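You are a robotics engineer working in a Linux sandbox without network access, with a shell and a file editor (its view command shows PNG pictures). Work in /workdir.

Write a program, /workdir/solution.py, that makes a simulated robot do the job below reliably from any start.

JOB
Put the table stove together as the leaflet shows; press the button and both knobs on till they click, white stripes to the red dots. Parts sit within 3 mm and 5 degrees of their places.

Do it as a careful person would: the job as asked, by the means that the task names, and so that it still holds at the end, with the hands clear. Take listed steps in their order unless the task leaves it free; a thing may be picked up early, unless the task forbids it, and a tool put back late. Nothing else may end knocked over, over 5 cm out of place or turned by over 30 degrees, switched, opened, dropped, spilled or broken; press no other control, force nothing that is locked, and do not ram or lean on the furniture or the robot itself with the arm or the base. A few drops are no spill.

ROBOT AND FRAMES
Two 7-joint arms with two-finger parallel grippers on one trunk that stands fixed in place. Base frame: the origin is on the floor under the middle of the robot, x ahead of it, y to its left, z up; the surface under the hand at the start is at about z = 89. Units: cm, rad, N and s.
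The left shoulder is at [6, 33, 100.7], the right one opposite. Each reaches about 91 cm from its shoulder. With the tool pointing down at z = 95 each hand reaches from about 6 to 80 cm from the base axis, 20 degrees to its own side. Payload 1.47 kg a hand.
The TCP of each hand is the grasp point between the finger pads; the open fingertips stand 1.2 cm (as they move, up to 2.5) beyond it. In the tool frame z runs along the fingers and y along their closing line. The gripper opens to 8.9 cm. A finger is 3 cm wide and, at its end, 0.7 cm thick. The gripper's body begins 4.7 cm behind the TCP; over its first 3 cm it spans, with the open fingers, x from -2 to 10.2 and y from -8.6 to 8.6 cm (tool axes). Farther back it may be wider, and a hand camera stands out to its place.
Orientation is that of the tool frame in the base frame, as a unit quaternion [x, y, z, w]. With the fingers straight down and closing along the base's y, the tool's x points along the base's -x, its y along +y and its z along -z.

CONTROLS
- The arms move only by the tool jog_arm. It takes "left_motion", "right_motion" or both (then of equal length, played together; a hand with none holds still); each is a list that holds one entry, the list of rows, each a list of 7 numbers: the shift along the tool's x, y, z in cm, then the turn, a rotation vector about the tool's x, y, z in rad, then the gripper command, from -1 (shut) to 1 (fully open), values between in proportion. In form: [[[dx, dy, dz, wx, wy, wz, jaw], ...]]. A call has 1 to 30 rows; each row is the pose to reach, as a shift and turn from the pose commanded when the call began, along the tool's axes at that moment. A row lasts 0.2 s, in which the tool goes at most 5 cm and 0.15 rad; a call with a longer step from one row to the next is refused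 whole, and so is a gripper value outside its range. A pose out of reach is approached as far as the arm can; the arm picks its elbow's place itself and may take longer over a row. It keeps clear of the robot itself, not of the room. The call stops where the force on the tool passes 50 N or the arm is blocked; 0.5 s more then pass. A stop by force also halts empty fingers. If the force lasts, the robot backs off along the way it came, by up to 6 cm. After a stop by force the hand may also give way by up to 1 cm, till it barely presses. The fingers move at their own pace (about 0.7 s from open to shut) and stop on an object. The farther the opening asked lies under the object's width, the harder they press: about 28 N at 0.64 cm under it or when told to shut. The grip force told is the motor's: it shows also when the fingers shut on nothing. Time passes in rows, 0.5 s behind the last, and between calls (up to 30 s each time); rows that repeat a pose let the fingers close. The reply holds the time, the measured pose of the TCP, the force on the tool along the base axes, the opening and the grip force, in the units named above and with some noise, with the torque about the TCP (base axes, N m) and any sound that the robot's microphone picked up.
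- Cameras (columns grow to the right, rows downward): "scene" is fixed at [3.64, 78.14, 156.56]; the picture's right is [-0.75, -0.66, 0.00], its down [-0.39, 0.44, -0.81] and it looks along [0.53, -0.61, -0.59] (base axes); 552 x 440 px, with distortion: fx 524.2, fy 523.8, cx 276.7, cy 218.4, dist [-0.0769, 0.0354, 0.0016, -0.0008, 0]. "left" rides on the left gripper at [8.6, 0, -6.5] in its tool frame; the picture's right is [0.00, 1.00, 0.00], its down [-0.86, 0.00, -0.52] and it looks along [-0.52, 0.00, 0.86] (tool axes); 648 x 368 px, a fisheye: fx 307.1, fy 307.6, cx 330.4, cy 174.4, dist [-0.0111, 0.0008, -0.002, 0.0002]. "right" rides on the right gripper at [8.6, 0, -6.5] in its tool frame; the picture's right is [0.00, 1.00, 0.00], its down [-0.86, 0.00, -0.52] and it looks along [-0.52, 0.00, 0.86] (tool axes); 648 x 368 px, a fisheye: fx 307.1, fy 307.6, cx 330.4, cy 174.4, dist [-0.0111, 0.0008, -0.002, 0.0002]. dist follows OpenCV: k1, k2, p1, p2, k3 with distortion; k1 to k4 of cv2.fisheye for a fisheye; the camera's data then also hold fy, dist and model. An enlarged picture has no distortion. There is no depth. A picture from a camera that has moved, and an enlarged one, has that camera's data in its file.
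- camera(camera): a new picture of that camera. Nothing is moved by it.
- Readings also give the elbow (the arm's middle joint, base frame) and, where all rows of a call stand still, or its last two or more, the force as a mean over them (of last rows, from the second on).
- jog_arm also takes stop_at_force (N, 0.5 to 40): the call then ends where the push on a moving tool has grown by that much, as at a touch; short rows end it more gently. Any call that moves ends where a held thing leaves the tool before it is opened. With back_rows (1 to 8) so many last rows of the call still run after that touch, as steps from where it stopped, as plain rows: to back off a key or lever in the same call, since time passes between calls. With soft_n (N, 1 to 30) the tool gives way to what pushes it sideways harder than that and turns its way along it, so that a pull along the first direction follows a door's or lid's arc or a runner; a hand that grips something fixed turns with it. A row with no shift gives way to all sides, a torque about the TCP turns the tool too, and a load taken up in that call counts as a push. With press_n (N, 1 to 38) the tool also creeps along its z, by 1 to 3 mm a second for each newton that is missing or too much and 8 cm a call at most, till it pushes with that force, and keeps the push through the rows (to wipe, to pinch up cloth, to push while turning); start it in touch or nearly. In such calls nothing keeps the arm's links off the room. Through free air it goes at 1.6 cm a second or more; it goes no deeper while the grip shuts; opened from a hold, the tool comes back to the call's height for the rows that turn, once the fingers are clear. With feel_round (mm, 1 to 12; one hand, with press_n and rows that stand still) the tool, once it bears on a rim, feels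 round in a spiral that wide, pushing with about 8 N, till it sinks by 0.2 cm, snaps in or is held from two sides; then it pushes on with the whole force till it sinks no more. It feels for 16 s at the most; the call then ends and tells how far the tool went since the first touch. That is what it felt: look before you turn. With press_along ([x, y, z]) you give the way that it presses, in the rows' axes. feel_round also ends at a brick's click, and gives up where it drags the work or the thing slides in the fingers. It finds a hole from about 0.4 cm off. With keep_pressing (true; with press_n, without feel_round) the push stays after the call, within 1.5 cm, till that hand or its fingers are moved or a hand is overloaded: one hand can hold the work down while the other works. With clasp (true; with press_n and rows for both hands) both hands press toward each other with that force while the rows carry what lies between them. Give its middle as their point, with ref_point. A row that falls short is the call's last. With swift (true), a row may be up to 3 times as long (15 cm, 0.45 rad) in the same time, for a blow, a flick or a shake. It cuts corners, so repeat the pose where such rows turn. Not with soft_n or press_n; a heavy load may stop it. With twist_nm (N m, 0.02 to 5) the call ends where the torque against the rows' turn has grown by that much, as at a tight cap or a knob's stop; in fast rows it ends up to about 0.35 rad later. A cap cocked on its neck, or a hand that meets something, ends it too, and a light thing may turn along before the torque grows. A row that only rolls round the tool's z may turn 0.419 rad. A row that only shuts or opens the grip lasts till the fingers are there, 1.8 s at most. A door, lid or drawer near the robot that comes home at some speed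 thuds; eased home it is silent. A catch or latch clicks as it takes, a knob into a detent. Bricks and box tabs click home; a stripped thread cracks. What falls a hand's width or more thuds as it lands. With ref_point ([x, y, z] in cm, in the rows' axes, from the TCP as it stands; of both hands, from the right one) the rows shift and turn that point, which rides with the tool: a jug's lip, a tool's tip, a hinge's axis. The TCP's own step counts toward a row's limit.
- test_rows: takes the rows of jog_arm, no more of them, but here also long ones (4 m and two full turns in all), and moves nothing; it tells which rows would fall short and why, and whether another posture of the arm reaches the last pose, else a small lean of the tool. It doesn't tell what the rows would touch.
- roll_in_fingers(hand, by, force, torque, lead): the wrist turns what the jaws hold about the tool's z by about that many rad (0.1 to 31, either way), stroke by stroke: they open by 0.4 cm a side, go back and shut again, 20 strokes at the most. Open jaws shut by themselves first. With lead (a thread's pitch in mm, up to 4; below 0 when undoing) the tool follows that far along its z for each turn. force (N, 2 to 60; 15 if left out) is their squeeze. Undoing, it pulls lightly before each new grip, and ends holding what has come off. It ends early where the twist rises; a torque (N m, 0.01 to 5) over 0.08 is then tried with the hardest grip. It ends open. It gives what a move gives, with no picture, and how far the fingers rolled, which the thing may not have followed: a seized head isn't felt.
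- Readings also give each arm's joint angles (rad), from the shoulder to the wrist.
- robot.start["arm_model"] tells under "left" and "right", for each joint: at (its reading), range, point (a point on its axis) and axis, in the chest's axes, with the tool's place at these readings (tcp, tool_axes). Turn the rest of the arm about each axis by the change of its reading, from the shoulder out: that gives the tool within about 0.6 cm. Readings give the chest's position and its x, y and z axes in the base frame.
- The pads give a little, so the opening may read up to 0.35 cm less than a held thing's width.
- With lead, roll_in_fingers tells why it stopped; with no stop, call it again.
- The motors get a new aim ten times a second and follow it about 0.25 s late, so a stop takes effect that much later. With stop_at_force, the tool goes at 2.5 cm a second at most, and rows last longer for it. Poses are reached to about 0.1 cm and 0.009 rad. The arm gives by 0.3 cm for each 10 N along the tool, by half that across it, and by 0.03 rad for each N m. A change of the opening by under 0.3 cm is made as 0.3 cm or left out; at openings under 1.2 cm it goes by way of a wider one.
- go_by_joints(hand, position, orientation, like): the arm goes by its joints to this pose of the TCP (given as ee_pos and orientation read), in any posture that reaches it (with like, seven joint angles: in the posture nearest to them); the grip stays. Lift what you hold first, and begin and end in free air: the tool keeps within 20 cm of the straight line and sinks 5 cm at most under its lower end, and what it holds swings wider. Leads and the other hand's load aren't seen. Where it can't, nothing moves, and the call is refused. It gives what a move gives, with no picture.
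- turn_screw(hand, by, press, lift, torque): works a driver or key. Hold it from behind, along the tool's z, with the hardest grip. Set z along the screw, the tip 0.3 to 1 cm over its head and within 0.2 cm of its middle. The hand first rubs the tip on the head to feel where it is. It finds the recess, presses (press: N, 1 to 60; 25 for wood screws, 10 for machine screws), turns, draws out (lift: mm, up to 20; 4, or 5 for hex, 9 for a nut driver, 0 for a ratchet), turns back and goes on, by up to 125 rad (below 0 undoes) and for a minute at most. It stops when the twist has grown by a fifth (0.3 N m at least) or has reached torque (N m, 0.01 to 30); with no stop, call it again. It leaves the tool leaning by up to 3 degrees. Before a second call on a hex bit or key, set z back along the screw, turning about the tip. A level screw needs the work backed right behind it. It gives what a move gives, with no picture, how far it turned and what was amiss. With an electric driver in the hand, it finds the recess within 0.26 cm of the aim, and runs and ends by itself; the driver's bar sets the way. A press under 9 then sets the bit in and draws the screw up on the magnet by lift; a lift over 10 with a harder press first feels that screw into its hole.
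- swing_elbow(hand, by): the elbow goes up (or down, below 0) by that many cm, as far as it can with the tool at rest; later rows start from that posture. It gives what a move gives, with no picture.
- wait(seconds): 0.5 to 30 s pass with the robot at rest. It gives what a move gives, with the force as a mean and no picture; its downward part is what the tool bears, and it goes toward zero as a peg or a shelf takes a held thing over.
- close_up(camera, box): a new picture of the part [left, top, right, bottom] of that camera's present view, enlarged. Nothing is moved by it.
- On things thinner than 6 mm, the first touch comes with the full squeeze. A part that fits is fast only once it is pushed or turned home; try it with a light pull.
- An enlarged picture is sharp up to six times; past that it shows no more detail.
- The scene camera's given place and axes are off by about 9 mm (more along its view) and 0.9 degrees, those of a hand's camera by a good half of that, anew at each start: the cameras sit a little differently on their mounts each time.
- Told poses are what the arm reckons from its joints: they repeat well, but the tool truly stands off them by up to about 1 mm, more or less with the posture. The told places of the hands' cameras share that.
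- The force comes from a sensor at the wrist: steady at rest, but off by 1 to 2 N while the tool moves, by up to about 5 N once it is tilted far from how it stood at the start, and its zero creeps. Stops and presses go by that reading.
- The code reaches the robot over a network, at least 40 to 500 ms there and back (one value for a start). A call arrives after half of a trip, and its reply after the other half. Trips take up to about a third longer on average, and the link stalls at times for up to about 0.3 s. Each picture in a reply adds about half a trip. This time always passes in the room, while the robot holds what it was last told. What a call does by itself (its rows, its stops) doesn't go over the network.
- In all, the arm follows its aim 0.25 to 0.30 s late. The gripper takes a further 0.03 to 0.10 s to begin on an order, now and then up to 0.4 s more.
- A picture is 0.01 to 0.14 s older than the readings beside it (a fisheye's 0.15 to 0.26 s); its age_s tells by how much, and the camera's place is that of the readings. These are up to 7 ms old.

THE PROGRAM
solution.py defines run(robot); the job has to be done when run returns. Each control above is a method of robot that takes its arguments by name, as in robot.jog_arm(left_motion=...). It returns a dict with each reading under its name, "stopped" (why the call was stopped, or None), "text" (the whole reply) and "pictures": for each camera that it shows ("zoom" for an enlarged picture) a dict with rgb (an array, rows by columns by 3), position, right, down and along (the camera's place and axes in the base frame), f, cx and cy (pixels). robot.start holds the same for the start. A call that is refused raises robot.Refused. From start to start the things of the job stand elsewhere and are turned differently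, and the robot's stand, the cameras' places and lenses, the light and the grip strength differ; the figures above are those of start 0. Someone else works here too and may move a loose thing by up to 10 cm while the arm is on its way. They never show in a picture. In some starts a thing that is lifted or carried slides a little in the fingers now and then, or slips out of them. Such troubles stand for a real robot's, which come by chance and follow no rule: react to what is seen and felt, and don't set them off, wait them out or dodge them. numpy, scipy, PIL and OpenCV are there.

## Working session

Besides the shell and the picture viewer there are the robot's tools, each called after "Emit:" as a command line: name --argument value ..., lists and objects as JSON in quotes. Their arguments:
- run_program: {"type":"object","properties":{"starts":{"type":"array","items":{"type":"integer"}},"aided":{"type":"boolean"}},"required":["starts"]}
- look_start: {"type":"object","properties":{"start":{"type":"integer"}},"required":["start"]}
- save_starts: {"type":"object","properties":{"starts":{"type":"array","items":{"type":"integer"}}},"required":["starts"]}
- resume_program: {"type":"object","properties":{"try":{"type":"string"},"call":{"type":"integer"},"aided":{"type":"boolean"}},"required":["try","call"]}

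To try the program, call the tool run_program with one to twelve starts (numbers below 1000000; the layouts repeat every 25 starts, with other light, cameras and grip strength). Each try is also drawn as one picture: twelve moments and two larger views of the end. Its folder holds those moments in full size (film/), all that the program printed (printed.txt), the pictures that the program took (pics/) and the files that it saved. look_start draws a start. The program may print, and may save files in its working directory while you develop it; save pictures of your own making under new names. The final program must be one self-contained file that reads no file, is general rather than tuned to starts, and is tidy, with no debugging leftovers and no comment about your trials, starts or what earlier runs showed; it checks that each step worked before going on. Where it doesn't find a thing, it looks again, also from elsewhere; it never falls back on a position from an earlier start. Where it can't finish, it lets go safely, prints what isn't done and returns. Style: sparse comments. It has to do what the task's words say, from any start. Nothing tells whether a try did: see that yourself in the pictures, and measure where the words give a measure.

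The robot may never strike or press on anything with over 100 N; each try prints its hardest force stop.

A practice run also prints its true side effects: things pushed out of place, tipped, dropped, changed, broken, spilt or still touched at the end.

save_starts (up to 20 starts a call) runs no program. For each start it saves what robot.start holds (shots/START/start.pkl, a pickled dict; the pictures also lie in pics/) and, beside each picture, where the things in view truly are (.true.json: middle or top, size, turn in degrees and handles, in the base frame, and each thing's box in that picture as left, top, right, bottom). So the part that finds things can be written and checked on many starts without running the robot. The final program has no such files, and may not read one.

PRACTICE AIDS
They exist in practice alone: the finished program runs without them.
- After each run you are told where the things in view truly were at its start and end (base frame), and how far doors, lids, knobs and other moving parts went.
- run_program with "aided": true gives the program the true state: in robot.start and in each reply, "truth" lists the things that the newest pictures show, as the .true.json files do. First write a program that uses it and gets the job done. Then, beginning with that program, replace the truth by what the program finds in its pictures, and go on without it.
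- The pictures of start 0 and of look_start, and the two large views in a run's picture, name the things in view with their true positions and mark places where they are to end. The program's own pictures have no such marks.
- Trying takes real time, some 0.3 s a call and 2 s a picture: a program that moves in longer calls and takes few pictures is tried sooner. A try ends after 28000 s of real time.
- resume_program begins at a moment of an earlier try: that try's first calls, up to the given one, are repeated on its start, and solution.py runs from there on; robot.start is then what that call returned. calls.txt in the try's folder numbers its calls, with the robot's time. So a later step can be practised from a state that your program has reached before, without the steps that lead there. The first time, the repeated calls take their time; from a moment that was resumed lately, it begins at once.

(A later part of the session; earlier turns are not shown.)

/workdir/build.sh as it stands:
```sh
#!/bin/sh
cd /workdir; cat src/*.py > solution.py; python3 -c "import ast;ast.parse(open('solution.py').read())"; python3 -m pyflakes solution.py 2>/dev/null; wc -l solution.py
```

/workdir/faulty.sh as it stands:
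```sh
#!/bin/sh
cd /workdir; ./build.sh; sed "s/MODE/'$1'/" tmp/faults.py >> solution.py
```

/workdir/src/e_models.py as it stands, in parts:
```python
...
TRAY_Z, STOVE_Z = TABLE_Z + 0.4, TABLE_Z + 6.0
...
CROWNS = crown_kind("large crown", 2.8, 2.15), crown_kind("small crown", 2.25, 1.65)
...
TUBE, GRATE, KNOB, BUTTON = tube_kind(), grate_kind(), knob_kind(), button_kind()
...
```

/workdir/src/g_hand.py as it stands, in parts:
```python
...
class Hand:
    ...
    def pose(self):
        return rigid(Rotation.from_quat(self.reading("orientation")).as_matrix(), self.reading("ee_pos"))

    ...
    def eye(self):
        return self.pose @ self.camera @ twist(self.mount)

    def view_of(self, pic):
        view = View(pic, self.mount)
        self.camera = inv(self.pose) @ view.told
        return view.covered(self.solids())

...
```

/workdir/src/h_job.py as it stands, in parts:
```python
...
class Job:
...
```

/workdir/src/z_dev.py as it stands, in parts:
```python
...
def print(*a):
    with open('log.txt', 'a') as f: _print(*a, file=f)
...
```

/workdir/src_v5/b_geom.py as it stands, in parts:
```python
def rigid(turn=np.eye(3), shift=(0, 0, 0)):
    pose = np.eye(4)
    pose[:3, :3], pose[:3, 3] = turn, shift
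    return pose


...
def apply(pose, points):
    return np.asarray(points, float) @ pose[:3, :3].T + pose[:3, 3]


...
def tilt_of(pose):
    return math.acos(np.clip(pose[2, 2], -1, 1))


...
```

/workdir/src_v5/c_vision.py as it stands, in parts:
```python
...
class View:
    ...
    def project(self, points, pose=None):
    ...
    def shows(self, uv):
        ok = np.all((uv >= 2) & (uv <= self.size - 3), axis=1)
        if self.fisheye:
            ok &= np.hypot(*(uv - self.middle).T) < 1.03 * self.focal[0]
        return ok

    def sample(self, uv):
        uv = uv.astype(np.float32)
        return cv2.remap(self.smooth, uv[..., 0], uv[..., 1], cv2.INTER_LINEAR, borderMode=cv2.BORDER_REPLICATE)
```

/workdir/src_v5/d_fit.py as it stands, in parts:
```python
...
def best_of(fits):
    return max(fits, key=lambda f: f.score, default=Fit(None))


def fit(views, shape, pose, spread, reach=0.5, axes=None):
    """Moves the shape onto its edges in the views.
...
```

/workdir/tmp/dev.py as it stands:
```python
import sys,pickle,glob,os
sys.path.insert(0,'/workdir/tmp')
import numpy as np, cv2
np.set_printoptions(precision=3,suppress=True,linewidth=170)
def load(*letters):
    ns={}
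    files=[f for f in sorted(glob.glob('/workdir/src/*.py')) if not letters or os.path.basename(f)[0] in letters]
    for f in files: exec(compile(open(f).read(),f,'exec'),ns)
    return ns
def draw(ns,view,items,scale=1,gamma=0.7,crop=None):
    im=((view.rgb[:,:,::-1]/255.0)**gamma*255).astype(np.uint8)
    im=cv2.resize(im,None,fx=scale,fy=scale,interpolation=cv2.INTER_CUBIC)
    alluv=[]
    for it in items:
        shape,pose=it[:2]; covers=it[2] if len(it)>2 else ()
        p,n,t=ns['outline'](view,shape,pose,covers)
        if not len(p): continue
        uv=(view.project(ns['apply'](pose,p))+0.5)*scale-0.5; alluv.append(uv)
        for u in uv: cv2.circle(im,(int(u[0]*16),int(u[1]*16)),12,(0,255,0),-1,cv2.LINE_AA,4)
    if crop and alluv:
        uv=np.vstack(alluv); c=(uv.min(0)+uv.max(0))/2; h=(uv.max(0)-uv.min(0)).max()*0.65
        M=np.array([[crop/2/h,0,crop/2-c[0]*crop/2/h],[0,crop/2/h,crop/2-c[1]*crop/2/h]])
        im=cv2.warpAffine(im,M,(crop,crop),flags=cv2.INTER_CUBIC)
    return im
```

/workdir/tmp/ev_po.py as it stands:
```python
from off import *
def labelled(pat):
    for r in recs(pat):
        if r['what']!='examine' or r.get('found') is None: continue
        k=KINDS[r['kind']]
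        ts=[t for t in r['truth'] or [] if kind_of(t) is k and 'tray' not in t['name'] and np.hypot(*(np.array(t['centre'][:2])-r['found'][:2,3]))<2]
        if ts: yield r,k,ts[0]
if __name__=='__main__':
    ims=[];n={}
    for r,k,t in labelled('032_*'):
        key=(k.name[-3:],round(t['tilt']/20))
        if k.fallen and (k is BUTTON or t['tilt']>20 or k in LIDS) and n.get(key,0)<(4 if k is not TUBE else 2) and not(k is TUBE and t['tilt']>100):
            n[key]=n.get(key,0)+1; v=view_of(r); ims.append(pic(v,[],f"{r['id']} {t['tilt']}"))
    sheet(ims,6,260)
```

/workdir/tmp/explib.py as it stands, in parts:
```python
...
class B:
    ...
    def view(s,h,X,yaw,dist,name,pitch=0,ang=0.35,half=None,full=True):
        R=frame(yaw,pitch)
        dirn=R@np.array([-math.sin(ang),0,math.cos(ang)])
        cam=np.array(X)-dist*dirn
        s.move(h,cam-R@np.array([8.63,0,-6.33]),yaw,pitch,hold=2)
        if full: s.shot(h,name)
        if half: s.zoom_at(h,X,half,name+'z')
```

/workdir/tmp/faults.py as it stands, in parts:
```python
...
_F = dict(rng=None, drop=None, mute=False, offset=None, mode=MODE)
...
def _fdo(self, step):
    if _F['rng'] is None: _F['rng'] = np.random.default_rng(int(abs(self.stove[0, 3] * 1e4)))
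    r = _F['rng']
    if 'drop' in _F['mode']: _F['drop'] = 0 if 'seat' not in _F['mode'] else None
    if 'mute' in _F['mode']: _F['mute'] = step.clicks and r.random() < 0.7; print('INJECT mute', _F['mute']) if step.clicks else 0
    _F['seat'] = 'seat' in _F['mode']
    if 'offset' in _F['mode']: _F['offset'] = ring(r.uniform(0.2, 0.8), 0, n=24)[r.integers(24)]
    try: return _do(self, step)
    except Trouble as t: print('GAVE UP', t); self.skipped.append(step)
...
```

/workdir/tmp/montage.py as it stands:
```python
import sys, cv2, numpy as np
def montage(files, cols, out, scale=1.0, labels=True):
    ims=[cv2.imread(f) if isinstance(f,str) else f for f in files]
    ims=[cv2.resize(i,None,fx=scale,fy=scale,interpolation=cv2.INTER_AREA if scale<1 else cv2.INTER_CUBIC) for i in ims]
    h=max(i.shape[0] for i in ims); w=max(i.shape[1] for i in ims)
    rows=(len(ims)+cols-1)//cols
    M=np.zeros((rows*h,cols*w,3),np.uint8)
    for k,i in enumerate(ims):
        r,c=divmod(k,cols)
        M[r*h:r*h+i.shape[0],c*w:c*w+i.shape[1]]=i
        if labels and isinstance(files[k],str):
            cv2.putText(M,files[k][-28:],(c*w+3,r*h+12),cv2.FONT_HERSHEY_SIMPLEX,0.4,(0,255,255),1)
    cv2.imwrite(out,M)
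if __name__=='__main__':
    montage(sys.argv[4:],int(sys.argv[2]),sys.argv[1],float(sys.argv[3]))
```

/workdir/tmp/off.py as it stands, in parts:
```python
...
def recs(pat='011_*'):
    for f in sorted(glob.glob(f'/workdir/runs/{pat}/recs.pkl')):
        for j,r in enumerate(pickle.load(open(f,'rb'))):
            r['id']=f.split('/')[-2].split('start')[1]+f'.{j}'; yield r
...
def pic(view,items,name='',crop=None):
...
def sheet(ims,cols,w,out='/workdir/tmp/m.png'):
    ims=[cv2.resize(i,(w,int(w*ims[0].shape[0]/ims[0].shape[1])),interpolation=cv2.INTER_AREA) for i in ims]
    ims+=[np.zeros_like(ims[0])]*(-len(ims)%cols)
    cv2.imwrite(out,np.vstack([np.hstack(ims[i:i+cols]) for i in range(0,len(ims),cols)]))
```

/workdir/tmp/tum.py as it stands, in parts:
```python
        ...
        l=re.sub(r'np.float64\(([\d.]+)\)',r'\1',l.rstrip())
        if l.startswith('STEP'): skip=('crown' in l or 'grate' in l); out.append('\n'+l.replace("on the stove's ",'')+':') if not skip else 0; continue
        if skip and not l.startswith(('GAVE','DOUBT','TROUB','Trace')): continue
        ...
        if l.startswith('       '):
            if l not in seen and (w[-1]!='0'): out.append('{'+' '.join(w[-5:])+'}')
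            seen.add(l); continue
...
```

View /workdir/runs/036_start64/film.png

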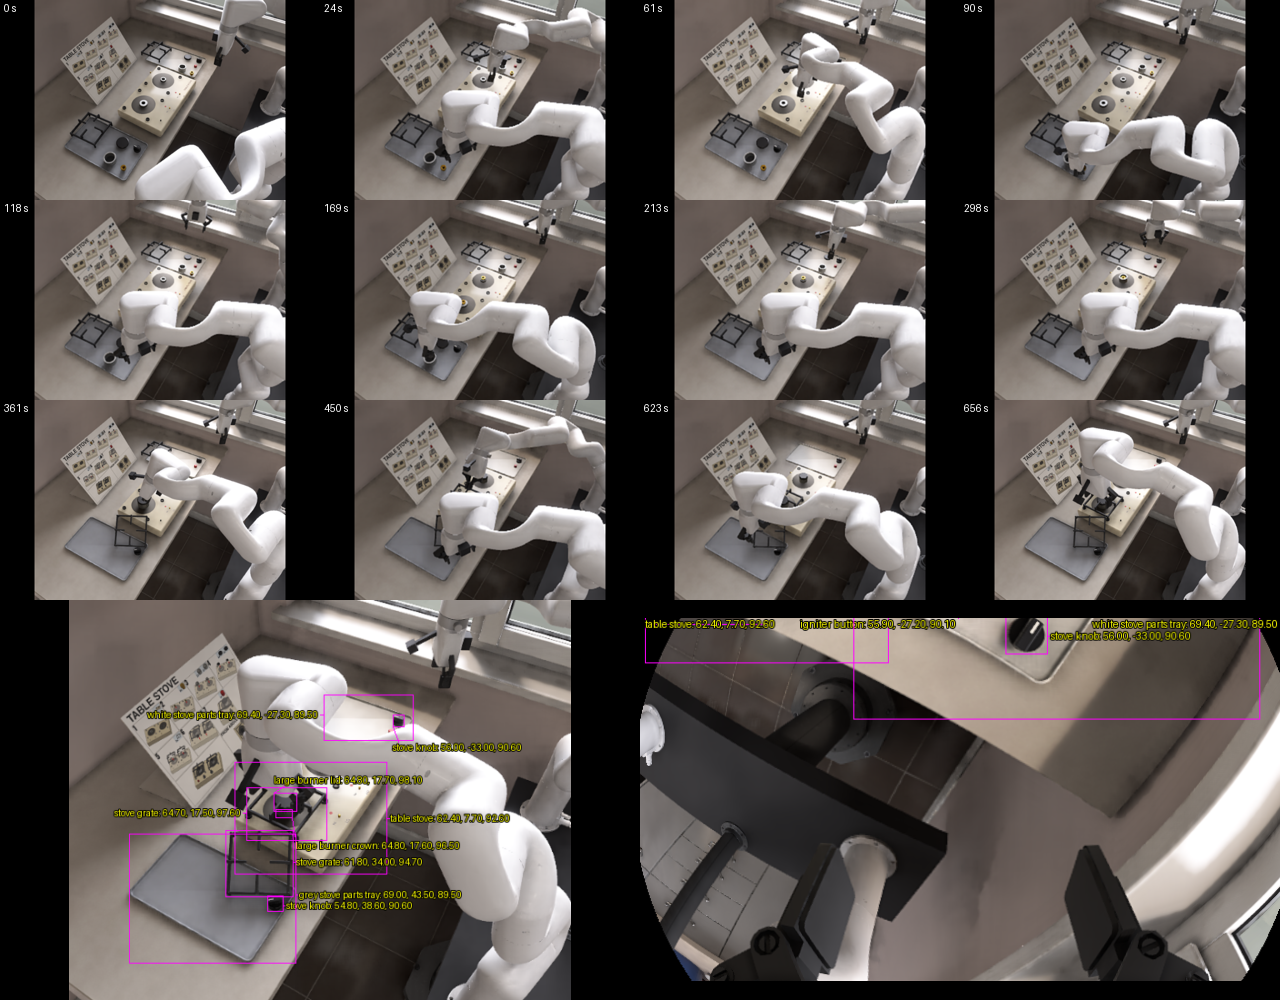

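```bash
cd /workdir && python3 - <<'E'
import glob,re,os
n=0
for d in sorted(glob.glob('runs/0*')):
    f=d+'/log.txt'
    if not os.path.exists(f):
        f=d+'/printed.txt'
        if os.path.exists(f) and int(d[5:8])>=23:
            n+=1
            t=open(f).read()
            for l in t.split('\n'):
                if 'left the tool' in l or 'slipped' in l: print(d,'(clean)',l[:110])
        continue
    L=open(f).read().split('\n')
    inj=any('INJECT' in l for l in L)
    n+=any('STEP button' in l for l in L)
    step=''
    for i,l in enumerate(L):
        if l.startswith('STEP'): step=l.split(' on')[0][5:]
        if ('left the tool' in l and 'jog_arm' in l) or 'the part slipped' in l:
            if inj and any('INJECT' in x for x in L[max(0,i-4):i+4]): continue
            g=[x for x in L[:i] if 'gripped' in x][-1:] or ['']
            print(d,step,'|',l.strip()[:50],'|',L[i-1].strip()[:22],'|',L[i+1][:60],'|',' '.join(g[0].split()[4:10]))
print(n)
E
```

```text
runs/010_start8 large lid | 144 jog_arm ['stopped in row 7 (left hand): the he | gripped left w 5.77 F  | large lid on the left: the left hand stopped short: stopped  | F 28.1 turn -0.53 lean 0.05
runs/014_start60 large crown | 114 jog_arm ['stopped in row 7 (left hand): the he | gripped left w 5.59 F  | large crown on the left: the left hand stopped short: stoppe | F 28.4 turn -1.58 lean 0.09
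runs/014_start77 tube | 52 jog_arm ['stopped in row 7 (left hand): the hel | gripped left w 2.35 F  | tube on the left: the left hand stopped short: stopped in ro | F 27.8 turn 0.08 lean 0.00
runs/018_start82 large crown | 270 jog_arm ['stopped in row 6 (left hand): the he | gripped left w 5.47 F  | large crown on the left: the left hand stopped short: stoppe | F 27.5 turn -0.09 lean 0.15
runs/020_start84 grate | 501 jog_arm ['stopped in row 10 (right hand): the  | stove grate [65.5, 4.8 |  survey  | F 27.2 turn -0.24 lean 0.15
runs/022_start104 tube | 134 jog_arm ['stopped in row 6 (right hand): the h | gripped right w 2.32 F | TROUBLE at call 134 [ 53.04 -18.95 102.25] w 0.0 | F 23.8 turn -0.29 lean 0.10
runs/025_start15 large lid | 168 jog_arm ['stopped in row 7 (left hand): the he | gripped left w 5.8 F 2 | TROUBLE at call 168 [ 57.5   29.26 101.8 ] w 1.08 | F 25.6 turn -0.45 lean 0.10
runs/026_start90 small lid | 186 jog_arm ['stopped in row 6 (right hand): the h | gripped right w 4.69 F | TROUBLE at call 186 [ 56.66 -38.65 101.76] w 0.0 | F 28.4 turn -0.67 lean 0.45
runs/028_start140 small lid | 216 jog_arm ['stopped in row 7 (right hand): the h | gripped right w 4.68 F | TROUBLE at call 216 [ 56.98 -38.89 103.06] w 0.36 | F 27.7 turn -0.67 lean 0.30
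runs/028_start140 small lid | 240 jog_arm ['stopped in row 16 (right hand): the  | held 0.56 0.56 [-0.045 | TROUBLE at call 240 [ 58.02 -10.55 102.85] w 0.92 | F 27.3 turn -1.82 lean 0.30
runs/029_start41 grate | 247 jog_arm ['stopped in row 5 (right hand): the h | gripped right w 0.6 F  | TROUBLE at call 247 [ 61.87 -32.48 104.07] w 0.0 | F 27.9 turn -0.14 lean 0.03
runs/029_start42 tube | 53 jog_arm ['stopped in row 7 (left hand): the hel | gripped left w 2.24 F  | TROUBLE at call 53 [ 48.49  46.92 101.34] w 0.0 | F 24.3 turn -0.05 lean 0.00
runs/032_start43 tube | 270 jog_arm ['stopped in row 6 (right hand): the h | gripped right w 2.22 F | TROUBLE at call 270 [ 55.79 -12.9  104.75] w 0.0 | F 27.9 turn -0.12 lean 0.15
runs/032_start43 small lid | 617 jog_arm ['stopped in row 5 (right hand): the h | gripped right w 4.68 F | TROUBLE at call 617 [ 54.65 -45.24  99.18] w 0.0 | F 27.9 turn -0.02 lean 0.10
runs/033_start44 grate | 541 jog_arm ['stopped in row 5 (right hand): the h | gripped right w 0.6 F  | TROUBLE at call 541 [ 70.48 -23.12 104.32] w 0.0 | F 28.3 turn -0.14 lean 0.19
runs/035_start46 grate | 431 jog_arm ['stopped in row 7 (right hand): the h | gripped right w 0.59 F | TROUBLE at call 431 [ 66.81 -27.06 107.69] w 0.0 | F 27.2 turn -0.29 lean 0.07
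runs/036_start63 large crown | 111 jog_arm ['stopped in row 7 (left hand): the he | gripped left w 5.6 F 2 | TROUBLE at call 111 [ 59.5   51.78 101.82] w 0.0 | F 24.9 turn 1.49 lean 0.13
runs/036_start64 grate | 218 jog_arm ['stopped in row 10 (left hand): the h | held 1.05 1.05 [ 0.037 | TROUBLE at call 218 [ 59.92  20.99 106.34] w 0.0 | F 27.6 turn -0.04 lean 0.24
91
```

```bash
cd /workdir && nproc && cd tmp && cat > p7.py <<'E'
s=open('faults.py').read()
s=s.replace("""    if 'drop' in _F['mode']:""","""    _F['late'] = 'late' in _F['mode'] and ('only' not in _F['mode'] or step.kind is GRATE)
    if 'drop' in _F['mode']:""")
s+='''
if 'late' in _F['mode']:
    _see2 = Job.see_held
    def _fsee(self, plan):
        _see2(self, plan)
        if _F['late']: _F['late'] = False; _F['drop'] = 0
    Job.see_held = _fsee
'''
open('faults.py','w').write(s)
E
python3 p7.py; cd ..; sed -i "s/skip=('crown' in l or 'grate' in l)/skip=False/" tmp/tum.py; ./faulty.sh 'late quick'
```

```text
2
1523 solution.py
```

Emit:
run_program --starts '[64,62,49]' --aided true

```text
start 64: the program ran to its end; ended at 1894 s after 960 calls; force stops 0; side effects: gs knob1 on the floor; picture: runs/037_start64/film.png
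truly, at the start (base frame, cm): table stove middle [62.4, 7.7, 92.6], turned -91.0 degrees; brass mixing tube middle [55.4, 48.6, 90.5], turned -88.0 degrees; large burner crown middle [62.9, 48.1, 90.9], turned -88.0 degrees; large burner lid middle [63.2, 38.5, 90.1], turned -88.0 degrees; stove grate middle [80.2, 40.1, 91.8], turned 4.0 degrees; brass mixing tube middle [55.0, -19.6, 90.5], turned -170.0 degrees; small burner crown middle [61.7, -20.4, 90.9], turned -5.0 degrees; small burner lid middle [63.5, -32.2, 90.1], turned -89.0 degrees; stove grate middle [83.5, -27.1, 91.8], turned -4.0 degrees; stove knob middle [55.7, 37.6, 90.6], turned -88.0 degrees; stove knob middle [56.0, -33.0, 90.6], turned -89.0 degrees; igniter button middle [55.9, -27.2, 90.1], turned -89.0 degrees
truly, at the end (base frame, cm): table stove middle [62.4, 7.7, 92.6], turned -91.0 degrees; large burner crown middle [64.8, 17.5, 96.5], turned -150.0 degrees; large burner lid middle [64.8, 17.5, 98.1], turned 145.0 degrees; stove grate middle [64.8, 17.5, 97.6], turned -1.0 degrees; small burner crown middle [64.5, -2.1, 96.5], turned 30.0 degrees; small burner lid middle [64.6, -2.1, 98.1], turned -38.0 degrees; stove grate middle [64.6, -2.2, 97.6], turned -91.0 degrees; stove knob middle [52.3, 13.3, 96.2], turned -91.0 degrees; stove knob middle [18.3, -16.4, 1.2], turned -113.0 degrees; igniter button middle [52.4, 21.9, 95.8], turned -29.0 degrees; white stove parts tray middle [69.4, -27.3, 89.5], turned -89.0 degrees; grey stove parts tray middle [69.0, 43.6, 89.5], turned -89.0 degrees

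start 62: the program ran to its end; ended at 1436 s after 748 calls; force stops 0; side effects: none; picture: runs/037_start62/film.png
truly, at the start (base frame, cm): table stove middle [59.1, 14.4, 92.6], turned -93.0 degrees; brass mixing tube middle [48.2, 53.5, 90.5], turned -90.0 degrees; large burner crown middle [55.7, 52.9, 90.9], turned -90.0 degrees; large burner lid middle [55.8, 43.3, 90.1], turned -90.0 degrees; stove grate middle [73.3, 51.0, 91.8], turned 128.0 degrees; brass mixing tube middle [46.4, -10.5, 90.5], turned 72.0 degrees; small burner crown middle [55.3, -17.0, 90.9], turned -156.0 degrees; small burner lid middle [54.5, -23.8, 90.1], turned -90.0 degrees; stove grate middle [68.5, -19.0, 92.0], turned -90.0 degrees; stove knob middle [48.3, 42.5, 90.6], turned -90.0 degrees; stove knob middle [47.0, -24.5, 90.6], turned -90.0 degrees; igniter button middle [47.0, -18.7, 90.1], turned -90.0 degrees; white stove parts tray middle [60.5, -19.0, 89.5], turned -90.0 degrees; grey stove parts tray middle [61.8, 48.1, 89.5], turned -90.0 degrees
truly, at the end (base frame, cm): table stove middle [59.1, 14.4, 92.6], turned -93.0 degrees; large burner crown middle [61.9, 24.0, 96.5], turned 175.0 degrees; large burner lid middle [62.0, 24.0, 98.1], turned -42.0 degrees; stove grate middle [61.8, 24.1, 97.6], turned 87.0 degrees; stove grate middle [60.7, 4.4, 97.6], turned -3.0 degrees; stove knob middle [49.3, 20.3, 96.2], turned -93.0 degrees; stove knob middle [48.7, 9.6, 96.2], turned -94.0 degrees; igniter button middle [49.8, 28.9, 95.8], turned -171.0 degrees; white stove parts tray middle [60.5, -19.0, 89.5], turned -90.0 degrees; grey stove parts tray middle [61.4, 48.1, 89.5], turned -90.0 degrees

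start 49: the program ran to its end; ended at 2382 s after 1051 calls; force stops 0; side effects: none; picture: runs/037_start49/film.png
truly, at the start (base frame, cm): table stove middle [66.8, 10.2, 92.6], turned -92.0 degrees; brass mixing tube middle [52.2, 47.5, 90.5], turned -89.0 degrees; large burner crown middle [59.7, 46.9, 90.9], turned -89.0 degrees; large burner lid middle [59.9, 37.3, 90.1], turned -89.0 degrees; stove grate middle [82.1, 42.4, 91.8], turned 177.0 degrees; brass mixing tube middle [53.3, -20.6, 90.5], turned -94.0 degrees; small burner crown middle [60.8, -21.8, 90.9], turned -94.0 degrees; small burner lid middle [60.2, -31.4, 90.1], turned -94.0 degrees; stove grate middle [82.1, -27.6, 91.8], turned 153.0 degrees; stove knob middle [52.4, 36.5, 90.6], turned -89.0 degrees; stove knob middle [52.7, -31.6, 90.6], turned -94.0 degrees; igniter button middle [53.0, -25.8, 90.1], turned -94.0 degrees
truly, at the end (base frame, cm): table stove middle [66.8, 10.2, 92.6], turned -92.0 degrees; large burner crown middle [69.6, 19.9, 96.5], turned -143.0 degrees; large burner lid middle [69.6, 19.9, 98.1], turned -154.0 degrees; stove grate middle [69.6, 19.9, 97.6], turned 178.0 degrees; small burner crown middle [62.5, -14.5, 91.0], turned -94.0 degrees; small burner lid middle [68.7, 0.3, 97.9], turned 89.0 degrees; stove grate middle [68.8, 0.3, 97.6], turned 178.0 degrees; stove knob middle [56.9, 16.0, 96.2], turned -93.0 degrees; stove knob middle [56.5, 5.2, 96.2], turned -92.0 degrees; igniter button middle [55.1, 18.6, 95.9], turned -34.0 degrees; grey stove parts tray middle [65.5, 42.2, 89.5], turned -89.0 degrees; white stove parts tray middle [66.5, -26.9, 89.5], turned -93.0 degrees
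```

```bash
cd /workdir; sed -i 's/if w\[0\] in(.held./if l.startswith("INJECT drop at"): out.append("DROP"+re.sub(" +"," ",l.split("stove")[1])); continue\n        if w[0] in(\x27held\x27/' tmp/tum.py; sed -i "s/if l not in seen and (w\[-1\]!='0')/if l not in seen and (w[-1]!='0' or 'ALL' in __import__('os').environ)/" tmp/tum.py; python3 tmp/tum.py runs/037* | sed -E 's/<WIND[^>]*>/W/g; s/<ELBOW[^>]*>/E/g; s/\(1 is at[^>]*>/>/g; s/^(STEP [a-z ]*) call[^:]*:.*DROP/\1 DROP/' | cut -c1-620
```

```text
===== runs/037_start49

STEP tube left DROP [0.031 9.871 6.369] {[66.6, 25.1, 96.1] 163.0 180} p- s p2:.90 p2:.85 [tilt 180 d0.1] grip(l w2.21 t-0.91 l0.15) TIP(0.29 [0. 0.] -1.02 w 2.21 ) p1:.98 p1:.96 [tilt 77 d0.1] grip(l w2.21 t-1.01 l0.33) TIP(3.31 [-10.5 0.] -0.96 w 2.21 ) p0:.94 p0:.96 [tilt 0 d0.1] grip(l w2.24 t-0.12 l0.10) check 0.86 tilt 0 
STEP tube right DROP [ -2.815 -18.902 7.544] {[60.3, -14.0, 90.1] 58.0 77} p- s p1:.56 p1:.71 [tilt 77 d0.0] grip(r w2.21 t0.90 l0.10) TIP(10.39 [-10.5 0.] 0.84 w 2.21 ) p1:.72 p1:.92 [tilt 77 d0.1] grip(l w2.21 t0.37 l0.21) TIP(5.76 [-10.5 0.] -0.96 w 2.21 ) p2:.93 p2:.90 [tilt 180 d0.1] grip(l w2.24 t-0.12 l0.15) TIP(0.35 [-12.4 -13.5] -1.54 w 2.24 ) p1:.93 p1:.96 [tilt 77 d0.1] grip(l w2.21 t-1.53 l0.02) TIP(2.36 [-10.5 0.] -0.96 w 2.21 ) p0:.98 p0:.93 [tilt 0 d0.1] grip(l w2.35 t-0.37 l0.25) <256 jog_arm ['stopped in row 3 (left hand): the held thing left the tool; the commanded pose is now the measured one']
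STEP large crown left DROP [0.035 9.836 6.706] {[69.7, 20.4, 97.1] -141.0 13} s [tilt 13 d0.1] grip(l w5.52 t-1.10 l0.37) check 0.74 tilt 0 
STEP small crown right DROP [ -4.292 -23.279 7.925] {[62.7, -15.3, 91.2] -94.0 21} (6 fruitless) <GAVE UP the small crown on the stove's right could not be put on> <DOUBTFUL> 
STEP large lid left DROP [-4.851 17.714 6.715] {[64.3, 40.5, 90.1] 50.0 180} p- s p1:1.20 p1:.69 [tilt 180 d0.0] grip(l w5.77 t1.44 l0.60) TIP(0.44 [-10.5 0.] -0.96 w 5.71 ) p0:.83 p0:.94 [tilt 0 d0.1] grip(l w5.77 t-0.14 l0.05) check 0.75 tilt 0 
STEP small lid right DROP [ -3.095 -23.429 8.099] {[65.9, -19.7, 90.1] 111.0 180} s p1:1.11 p1:1.02 [tilt 180 d0.1] grip(r w4.65 t-1.52 l0.60) TIP(0.4 [-10.5 0.] 1.12 w 4.65 ) p0:.82 p0:.87 [tilt 0 d0.1] grip(l w4.65 t-0.10 l0.25) check 0.7 tilt 0 
STEP grate left DROP [-0.36 32.889 11.667] {[77.1, 42.5, 91.8] -177.0 2} {[82.1, -27.6, 91.8] 153.0 2} s [tilt 2 d0.1] grip(l w0.59 t-0.09 l0.17) check 0.84 tilt 0 
STEP grate right DROP [ -4.804 -34.772 13.013] s [tilt 0 d0.0] grip(r w0.59 t-0.59 l0.20) check 0.87 tilt 0 
STEP knob left DROP [-15.528 16.688 6.171] p- s p0:.91 p3:.68 [tilt 0 d1.3] grip(l w3.44 t-0.47 l0.29) TIP(21.7 [-10.5 0.] -0.96 w 3.44 ) p1:.45 s p1:.45 s p1:.53 p1:.64 [tilt 90 d0.1] grip(r w2.41 t-0.29 l0.19) {[58.2, 10.6, 96.7] -157.0 89} <the grip is 2.4 cm wide> p1:.59 p1:.75 [tilt 89 d0.1] grip(l w3.33 t-0.75 l0.13) TIP(22.1 [-10.5 0.] -0.95 w 3.33 ) p3:.90 p3:.90 [tilt 180 d0.1] grip(r w3.36 t-0.66 l0.30) TIP(9.21 [-12.4 -13.5] 0.73 w 3.36 ) p2:.82 p2:.98 [tilt 129 d0.5] grip(r w3.36 t0.76 l0.22) TIP(9.27 [-12.4 -13.5] 0.73 w 3.36 ) p0:.82 p0:.87 [tilt 0 d0.1] grip(l w1.2 t0.32 l0.00) p0:.81 p0:.80 [tilt 
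STEP knob right DROP [-12.352 -5.444 7.337] p- s p0:.88 p0:.88 [tilt 0 d0.1] grip(r w1.2 t-0.74 l0.45) check 0.65 tilt 0 
STEP button left DROP [-12.777 13.564 6.697] {[55.1, 18.6, 95.9] -34.0 90} p- s p1:1.00 p1:1.00 [tilt 90 d0.0] {[55.1, 18.6, 95.9] -34.0 90} <the fingers met something> p1:1.00 p1:1.00 [tilt 90 d0.0] {[55.1, 18.6, 95.9] -34.0 90} <the fingers met something> p1:1.00 p1:1.00 [tilt 90 d0.1] {[55.1, 18.6, 95.9] -34.0 90} <the fingers met something> p1:1.00 p1:1.00 [tilt 90 d0.0] {[55.1, 18.6, 95.9] -34.0 90} <the fingers met something> p1:1.00 p1:1.00 [tilt 90 d0.0] {[55.1, 18.6, 95.9] -34.0 90} <the fingers met something> p1:1.00 p1:1.00 [tilt 90 d0.0] {[55.1, 18.6, 95.9] -34.0 90} <the fingers met something> p1:1.0
===== runs/037_start62

STEP tube left DROP [-4.727 18.618 6.226] p- s s p0:.86 p0:.90 [tilt 0 d0.0] grip(l w2.32 t-1.65 l0.15) check 0.83 tilt 0 
STEP tube right DROP [ -1.492 -11.541 7.371] p- s p0:.91 p0:.96 [tilt 0 d0.1] grip(l w2.36 t0.06 l0.00) <141 jog_arm ['stopped in row 9 (left hand): the held thing left the tool; the commanded pose is now the measured one']> {[58.2, 2.8, 96.1] 30.0 77} <the left hand stopped short: stopped in row 9 (left hand): the held thing left the tool; the commanded pose is now the measured on> p1:.45 s p1:.88 p1:.85 [tilt 77 d0.1] grip(l w2.2 t-2.07 l0.01) TIP(0.49 [-10.5 0.] -1.0 w 2.2 ) p0:.93 p0:.94 [tilt 0 d0.1] grip(l w2.2 t-0.13 l0.00) check 0.84 tilt 0 
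STEP large crown left DROP [-0.027 9.75 6.628] [tilt 0 d0.1] grip(l w5.48 t-0.89 l0.00) check 0.73 tilt 0 
STEP small crown right DROP [ -0.289 -10.713 7.853] s [tilt 0 d0.1] grip(l w4.48 t-1.02 l0.01) check 0.76 tilt 0 
STEP large lid left DROP [-0.043 9.874 6.721] p- s p0:.81 p0:.91 [tilt 0 d0.1] grip(l w5.72 t1.21 l0.00) check 0.87 tilt 0 
STEP small lid right DROP [ -0.344 -12.227 7.896] p- s p0:.71 p0:.79 [tilt 0 d0.1] grip(l w4.67 t-0.98 l0.00) check 0.75 tilt 0 
STEP grate left DROP [-1.175 34.163 11.474] {[69.8, 49.7, 91.8] 133.0 2} s [tilt 2 d0.1] grip(l w0.6 t0.52 l0.02) check 0.87 tilt 0 
STEP grate right DROP [ -4.992 -33.055 12.477] s [tilt 0 d0.2] grip(r w0.6 t-1.62 l0.00) check 0.86 tilt 0 
STEP knob left DROP [-12.352 5.459 6.178] p3:.56 p0:.92 [tilt 0 d0.1] grip(l w1.2 t0.18 l0.00) check 0.93 tilt 0 
STEP knob right DROP [-12.51 -27.299 7.31 ] s p0:.85 p0:.83 [tilt 0 d0.1] grip(l w1.2 t-1.66 l0.15) <609 jog_arm ['the left tool went since the first touch: [-0.08, 0.1, 0.05]', 'stopped in row 8 (left hand): it sank and bears agai> <felt [0.101 0.017 0.362] F [ 1.1 -0.4 0. ] w 1.2> check 0.92 tilt 0 
STEP button left DROP [-12.826 1.218 6.882] {[50.7, 14.4, 95.9] -137.0 90} p1:1.00 p1:1.00 [tilt 90 d0.1] grip(r w1.52 t-0.08 l0.15) TIP(14.05 [-12.4 -13.5] 0.85 w 1.52 ) p1:1.00 p1:.99 [tilt 90 d0.2] grip(r w1.76 t-0.74 l0.02) TIP(9.63 [-12.4 -13.5] 0.85 w 1.76 ) p2:1.10 p2:1.16 [tilt 180 d0.2] grip(r w1.8 t-0.43 l0.00) TIP(4.06 [-12.4 -13.5] 0.83 w 1.8 ) p1:.99 p1:1.00 [tilt 90 d0.1] grip(r w1.76 t0.85 l0.15) TIP(5.74 [-12.4 -13.5] 0.85 w 1.76 ) p0:.94 p0:.89 [tilt 0 d0.0] grip(l w1.8 t0.39 l0.00) check 0.92 tilt 0 <All parts are on.> <END calls 748 cpu 122.7 elbow 11.7 wind [1.106 0.967 1.566] j6 0.417>
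===== runs/037_start64

STEP tube left DROP [-4.264 23.021 6.204] s p0:.90 p0:.93 [tilt 0 d0.1] grip(l w2.31 t0.76 l0.00) check 0.76 tilt 0 
STEP tube right DROP [ -1.16 -12.082 7.413] p0:.89 p0:.93 [tilt 0 d0.1] grip(l w2.39 t0.08 l0.20) check 0.84 tilt 0 
STEP large crown left DROP [ 0.013 10.569 6.523] s [tilt 0 d0.1] grip(l w5.59 t-0.61 l0.00) check 0.77 tilt 0 
STEP small crown right DROP [ -0.947 -16.688 7.701] {[62.9, -21.8, 90.9] 1.0 180} s [tilt 180 d0.1] grip(r w4.37 t-1.25 l0.13) check 0.73 tilt 180 
STEP large lid left DROP [-0.419 14.417 6.742] {[64.3, 30.5, 89.7] 110.0 180} p- s s p1:1.02 p1:.66 [tilt 180 d0.1] grip(l w5.67 t1.34 l0.60) TIP(0.43 [-10.5 0.] -0.86 w 5.67 ) p0:.83 p0:.88 [tilt 0 d0.1] grip(l w5.67 t-0.06 l0.00) check 0.83 tilt 0 
STEP small lid right DROP [ -0.301 -22.294 7.917] s p0:.87 p0:.90 [tilt 0 d0.2] grip(r w4.63 t-1.19 l0.15) check 0.69 tilt 0 
STEP grate left DROP [ 1.645 32.198 11.416] {[74.6, 39.0, 91.8] 4.0 2} {[83.5, -27.1, 91.8] -4.0 2} s [tilt 2 d0.0] grip(l w0.6 t-0.02 l0.06) check 0.83 tilt 0 
STEP grate right DROP [ -4.381 -34.026 12.894] s [tilt 0 d0.1] grip(r w0.6 t1.48 l0.01) <455 jog_arm ['stopped in row 5 (right hand): the held thing left the tool; the commanded pose is now the measured one']> <the right hand stopped short: stopped in row 5 (right hand): the held thing left the tool; the commanded pose is now the measured > s [tilt 0 d0.1] grip(r w0.6 t-1.82 l0.01) <476 jog_arm ['stopped in row 8 (right hand): the held thing left the tool; the commanded pose is now the measured one']> {[66.3, -21.6, 91.8] 1.0 2} <the right hand stopped short: stopped in row 8 (right hand): the held thing left the
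STEP knob left DROP [-12.504 20.021 6.218] {[48.2, 29.7, 90.2] -65.0 180} s p3:.89 p3:.75 [tilt 180 d0.1] grip(l w3.35 t2.07 l0.00) TIP(15.38 [-10.5 0.] -0.85 w 3.35 ) p2:.85 p2:.61 [tilt 129 d0.4] {[54.6, 5.8, 96.2] 106.0 129} <the fingers met something> p2:.86 p2:.64 [tilt 129 d0.4] {[54.6, 5.8, 96.2] 106.0 129} <the fingers met something> p2:.85 p2:.63 [tilt 129 d0.4] <630 jog_arm ['stopped in row 2 (right hand): the held thing left the tool; the commanded pose is now the measured one']> grip(r w0.0 t-1.96 l0.54) {[55.1, 10.9, 96.2] -16.0 129} <the grip is 0.0 cm wide> p- s p2:.95 p2:.63 [tilt 129 d0.4] grip(r
STEP knob right DROP [-12.382 -24.293 7.335] (18 fruitless) <832 jog_arm ['left hand out of reach, approached as far as the arm can: row 21 (row 21: the arm would meet the other arm; short by> W <the left hand stopped short: out of reach> W W <unwind left [-0.99 -0.717 1.887 1.412 0.258 1.201 0.962] [ 31.21 -23.94 105.13]> <unwound [ 1.134 0.478 0.035 0.857 -0.017 1.806 0.007] [ 13.51 16.49 124.29]> s p1:.42 (18 fruitless) <GAVE UP the knob on the stove's right could not be put on> <DOUBTFUL> 
STEP button left DROP [-12.466 6.508 6.825] p- s p0:.94 p0:.90 [tilt 0 d0.1] grip(l w1.77 t-0.84 l0.10) check 0.87 tilt 0 <All parts are on.> <END calls 960 cpu 401.2 elbow 17.7 wind [2.146 1.888 1.651] j6 0.415>
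```

```bash
cd /workdir/tmp && cat > cr1.py <<'E'
from ev_po import *
ims=[]
for r,k,t in labelled('037*'):
    if k in CROWNS and (r['id'].startswith('64') or t['tilt']>5):
        v=view_of(r); ims.append(pic(v,[],f"{r['id']} {k.name} {t['tilt']}"))
print(len(ims)); sheet(ims[:12],4,380)
E
python3 cr1.py
```

```text
11
```

View /workdir/tmp/m.png

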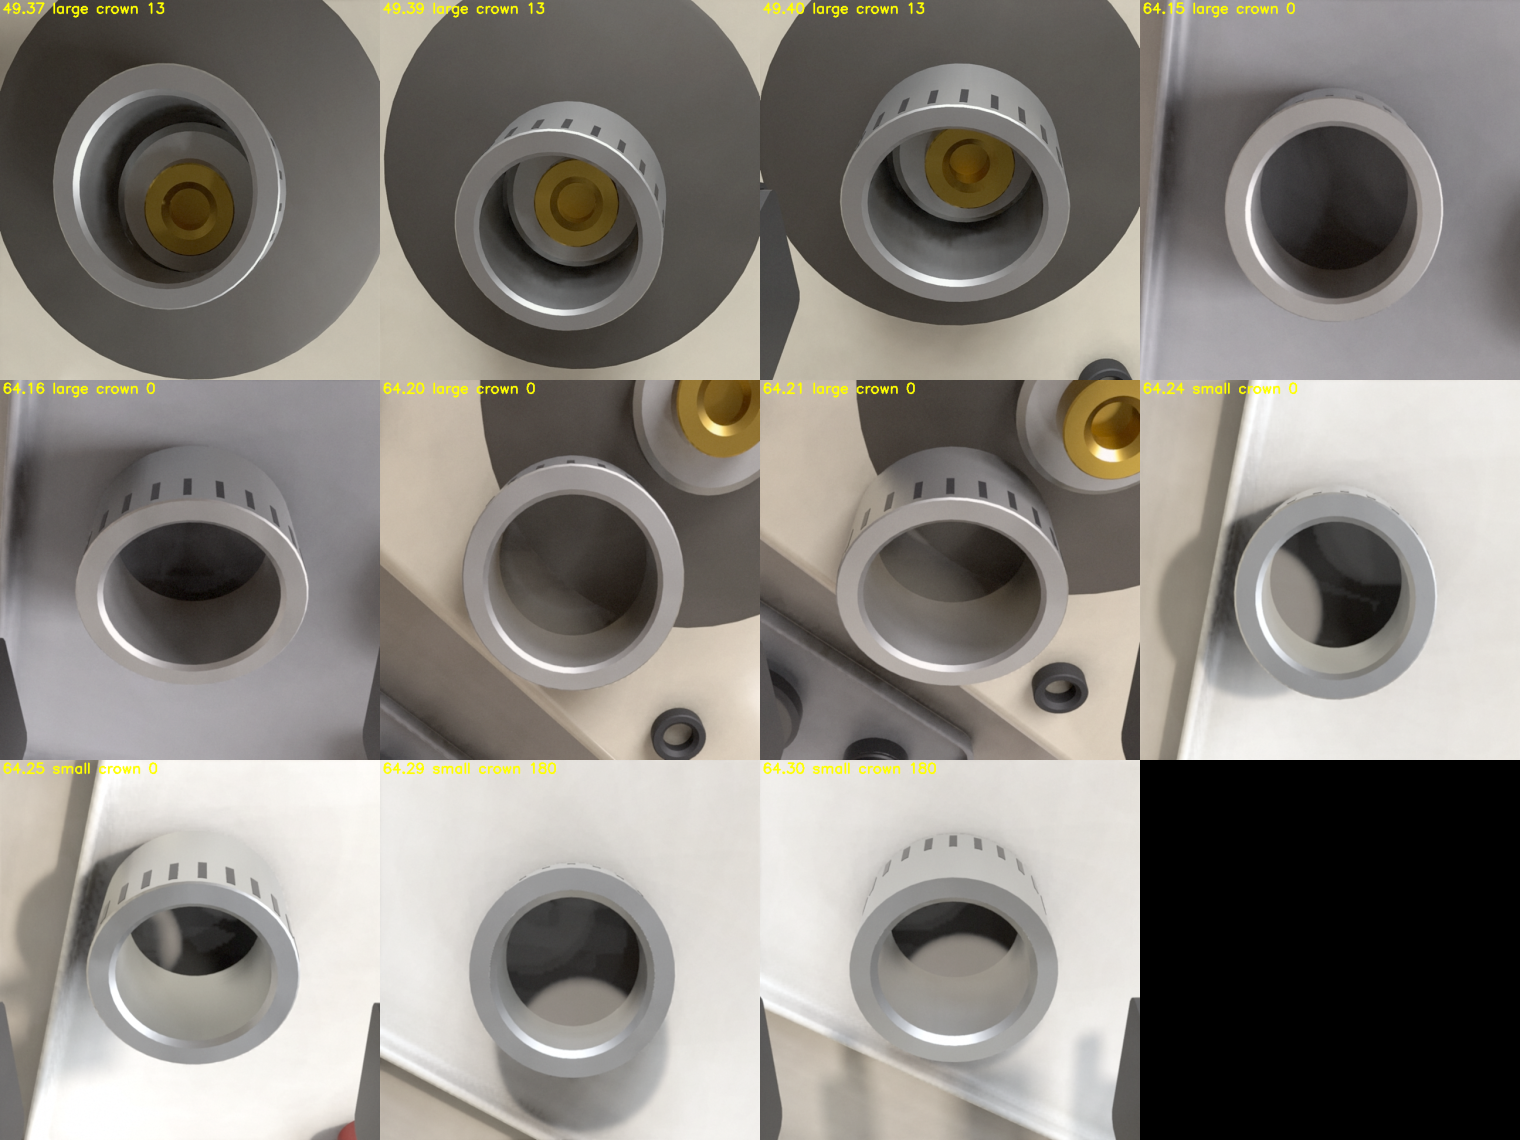

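```bash
cd /workdir/tmp
cat > gr1.py <<'E'
from off import *
ims=[]
rs=[r for r in recs('036_start64') if r['what']=='survey' and r['kind']=='grate']
for r in rs[:6]: ims.append(pic(view_of(r),[],r['id']))
rs=[r for r in recs('037_start49') if r['what']=='survey' and r['kind']=='small crown']
for r in rs[:3]: ims.append(pic(view_of(r),[],r['id']))
sheet(ims,3,520)
E
python3 gr1.py
```

```text
(no output)
```

View /workdir/tmp/m.png

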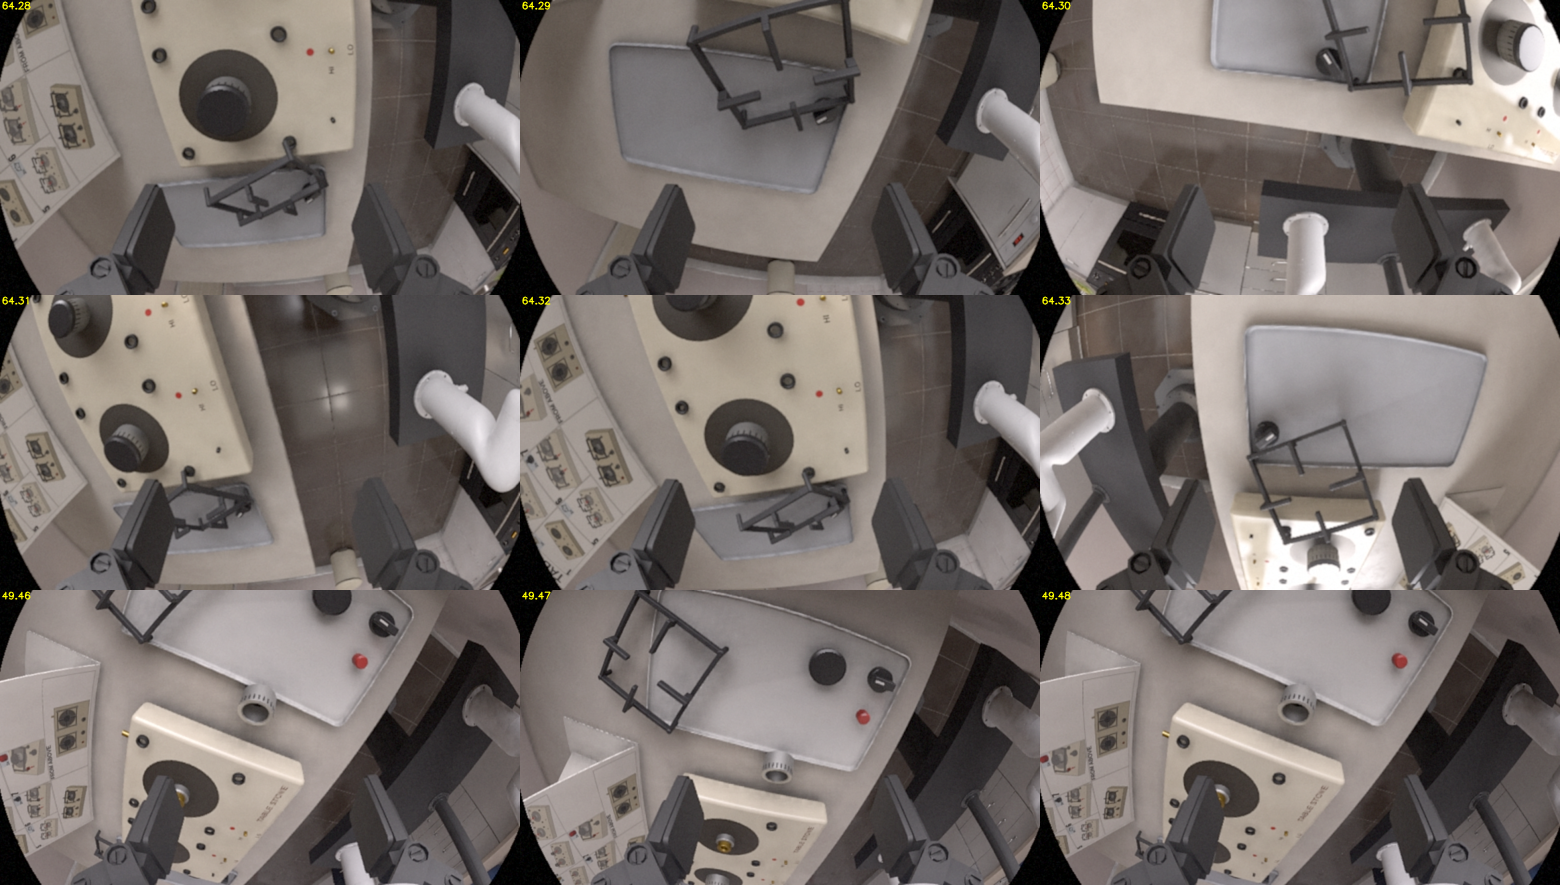

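```bash
cd /workdir/tmp && cat > gr2.py <<'E'
from off import *
import time,sys
def aslant(view, kind, middle, count=3, N=40000):
    rng = np.random.default_rng(0)
    points, normals = kind.sign
    across = np.column_stack([normals, np.zeros(len(normals))])
    probes = np.stack([points - 0.45 * across, points + 0.45 * across])
    def scores(six):
        turns = (Rotation.from_rotvec(six[:, 3:] * (1, 1, 0)) * Rotation.from_rotvec(six[:, 3:] * (0, 0, 1))).as_matrix()
        places = np.einsum("nij,skj->nski", turns, probes) + six[:, None, None, :3]
        uv = view.project(places.reshape(-1, 3))
        rgb = np.vstack([view.sample(part) for part in np.array_split(uv.reshape(len(six), -1, 2), len(six)//30000+1)])
        inside, outside = rgb.mean(2).reshape(len(six), 2, -1).transpose(1, 0, 2)
        seen = view.shows(uv).reshape(len(six), 2, -1).all(1)
        return np.mean(np.tanh(6 * (outside - inside) / (outside + inside + 30)) * seen, axis=1), turns
    span = np.array([16, 16, 5, 0.7, 0.7, math.pi / 4])
    six = np.array([*middle, TRAY_Z + 4.5, 0, 0, 0]) + span * rng.uniform(-1, 1, (N, 6))
    best=six[np.argsort(-scores(six)[0])[:150]]
    for step in (1,1,0.8, 0.8,0.6,0.5,0.4,0.3):
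        tries = best[:, None] + step * np.array([0.5, 0.5, 0.8, 0.12, 0.12, 0.07]) * rng.normal(size=(len(best), 40, 6)) * (np.arange(40) > 0)[:, None]
        s = scores(tries.reshape(-1, 6))[0].reshape(len(best), -1)
        best = tries[np.arange(len(best)), s.argmax(1)][np.argsort(-s.max(1))[:max(12, int(len(best) * 0.7))]]
    s, turns = scores(best)
    fits=[fit([view], kind.shape, rigid(t, b[:3]), [0.6, 0.6, 1.0, 0.15, 0.15, 0.1], 0.7) for t, b in zip(turns[:6], best)]
    return s[:6], fits
if __name__=='__main__':
    ims=[]
    rs=[r for r in recs('036_start64') if r['what']=='survey' and r['kind']=='grate']
    for r in rs[:9]:
        v=view_of(r); t=time.time()
        c=v.eye+v.pose[:3,2]*(89.4-v.eye[2])/v.pose[2,2]
        s,fits=aslant(v,GRATE,(63,36)); f=best_of(fits)
        print(r['id'],round(time.time()-t,1),s.round(2),[round(x.score,2) for x in fits],round(f.shown,2),apply(f.pose,GRATE.shape.middle).round(1),round(np.degrees(tilt_of(f.pose))))
        ims.append(pic(v,[(GRATE.shape,f.pose)],f"{r['id']} {f.score:.2f}"))
    sheet(ims,3,520)
E
python3 gr2.py
```

```text
64.28 2.6 [0.44 0.41 0.38 0.37 0.36 0.36] [0.27, 0.35, 0.4, 0.27, 0.22, 0.24] 1.0 [61.9 34.9 93.6] 19
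64.29 2.3 [0.67 0.65 0.64 0.58 0.53 0.5 ] [0.91, 0.91, 0.91, 0.48, 0.37, 0.28] 0.94 [61.5 33.5 94.9] 27
64.30 2.2 [0.48 0.47 0.46 0.46 0.45 0.45] [0.88, 0.67, 0.43, 0.42, 0.57, 0.36] 0.63 [61.5 33.4 94.9] 27
64.31 2.5 [0.36 0.35 0.34 0.33 0.33 0.33] [0.2, 0.19, 0.22, 0.25, 0.25, 0.21] 0.51 [64.6 21.4 94.8] 38
64.32 2.7 [0.47 0.4  0.39 0.38 0.37 0.34] [0.65, 0.43, 0.47, 0.23, 0.38, 0.19] 1.0 [62.  35.2 93.5] 26
64.33 2.4 [0.88 0.87 0.78 0.74 0.69 0.65] [0.93, 0.94, 0.92, 0.92, 0.45, 0.39] 1.0 [61.4 33.6 94.9] 28
64.34 2.4 [0.43 0.42 0.36 0.36 0.35 0.34] [0.35, 0.48, 0.24, 0.3, 0.22, 0.23] 0.73 [60.3 33.9 92.6] 23
64.35 2.2 [0.3  0.25 0.25 0.24 0.24 0.24] [0.0, 0.0, 0.0, 0.0, 0.0, 0.0] 0.0 [63.3 23.  92.4] 31
```

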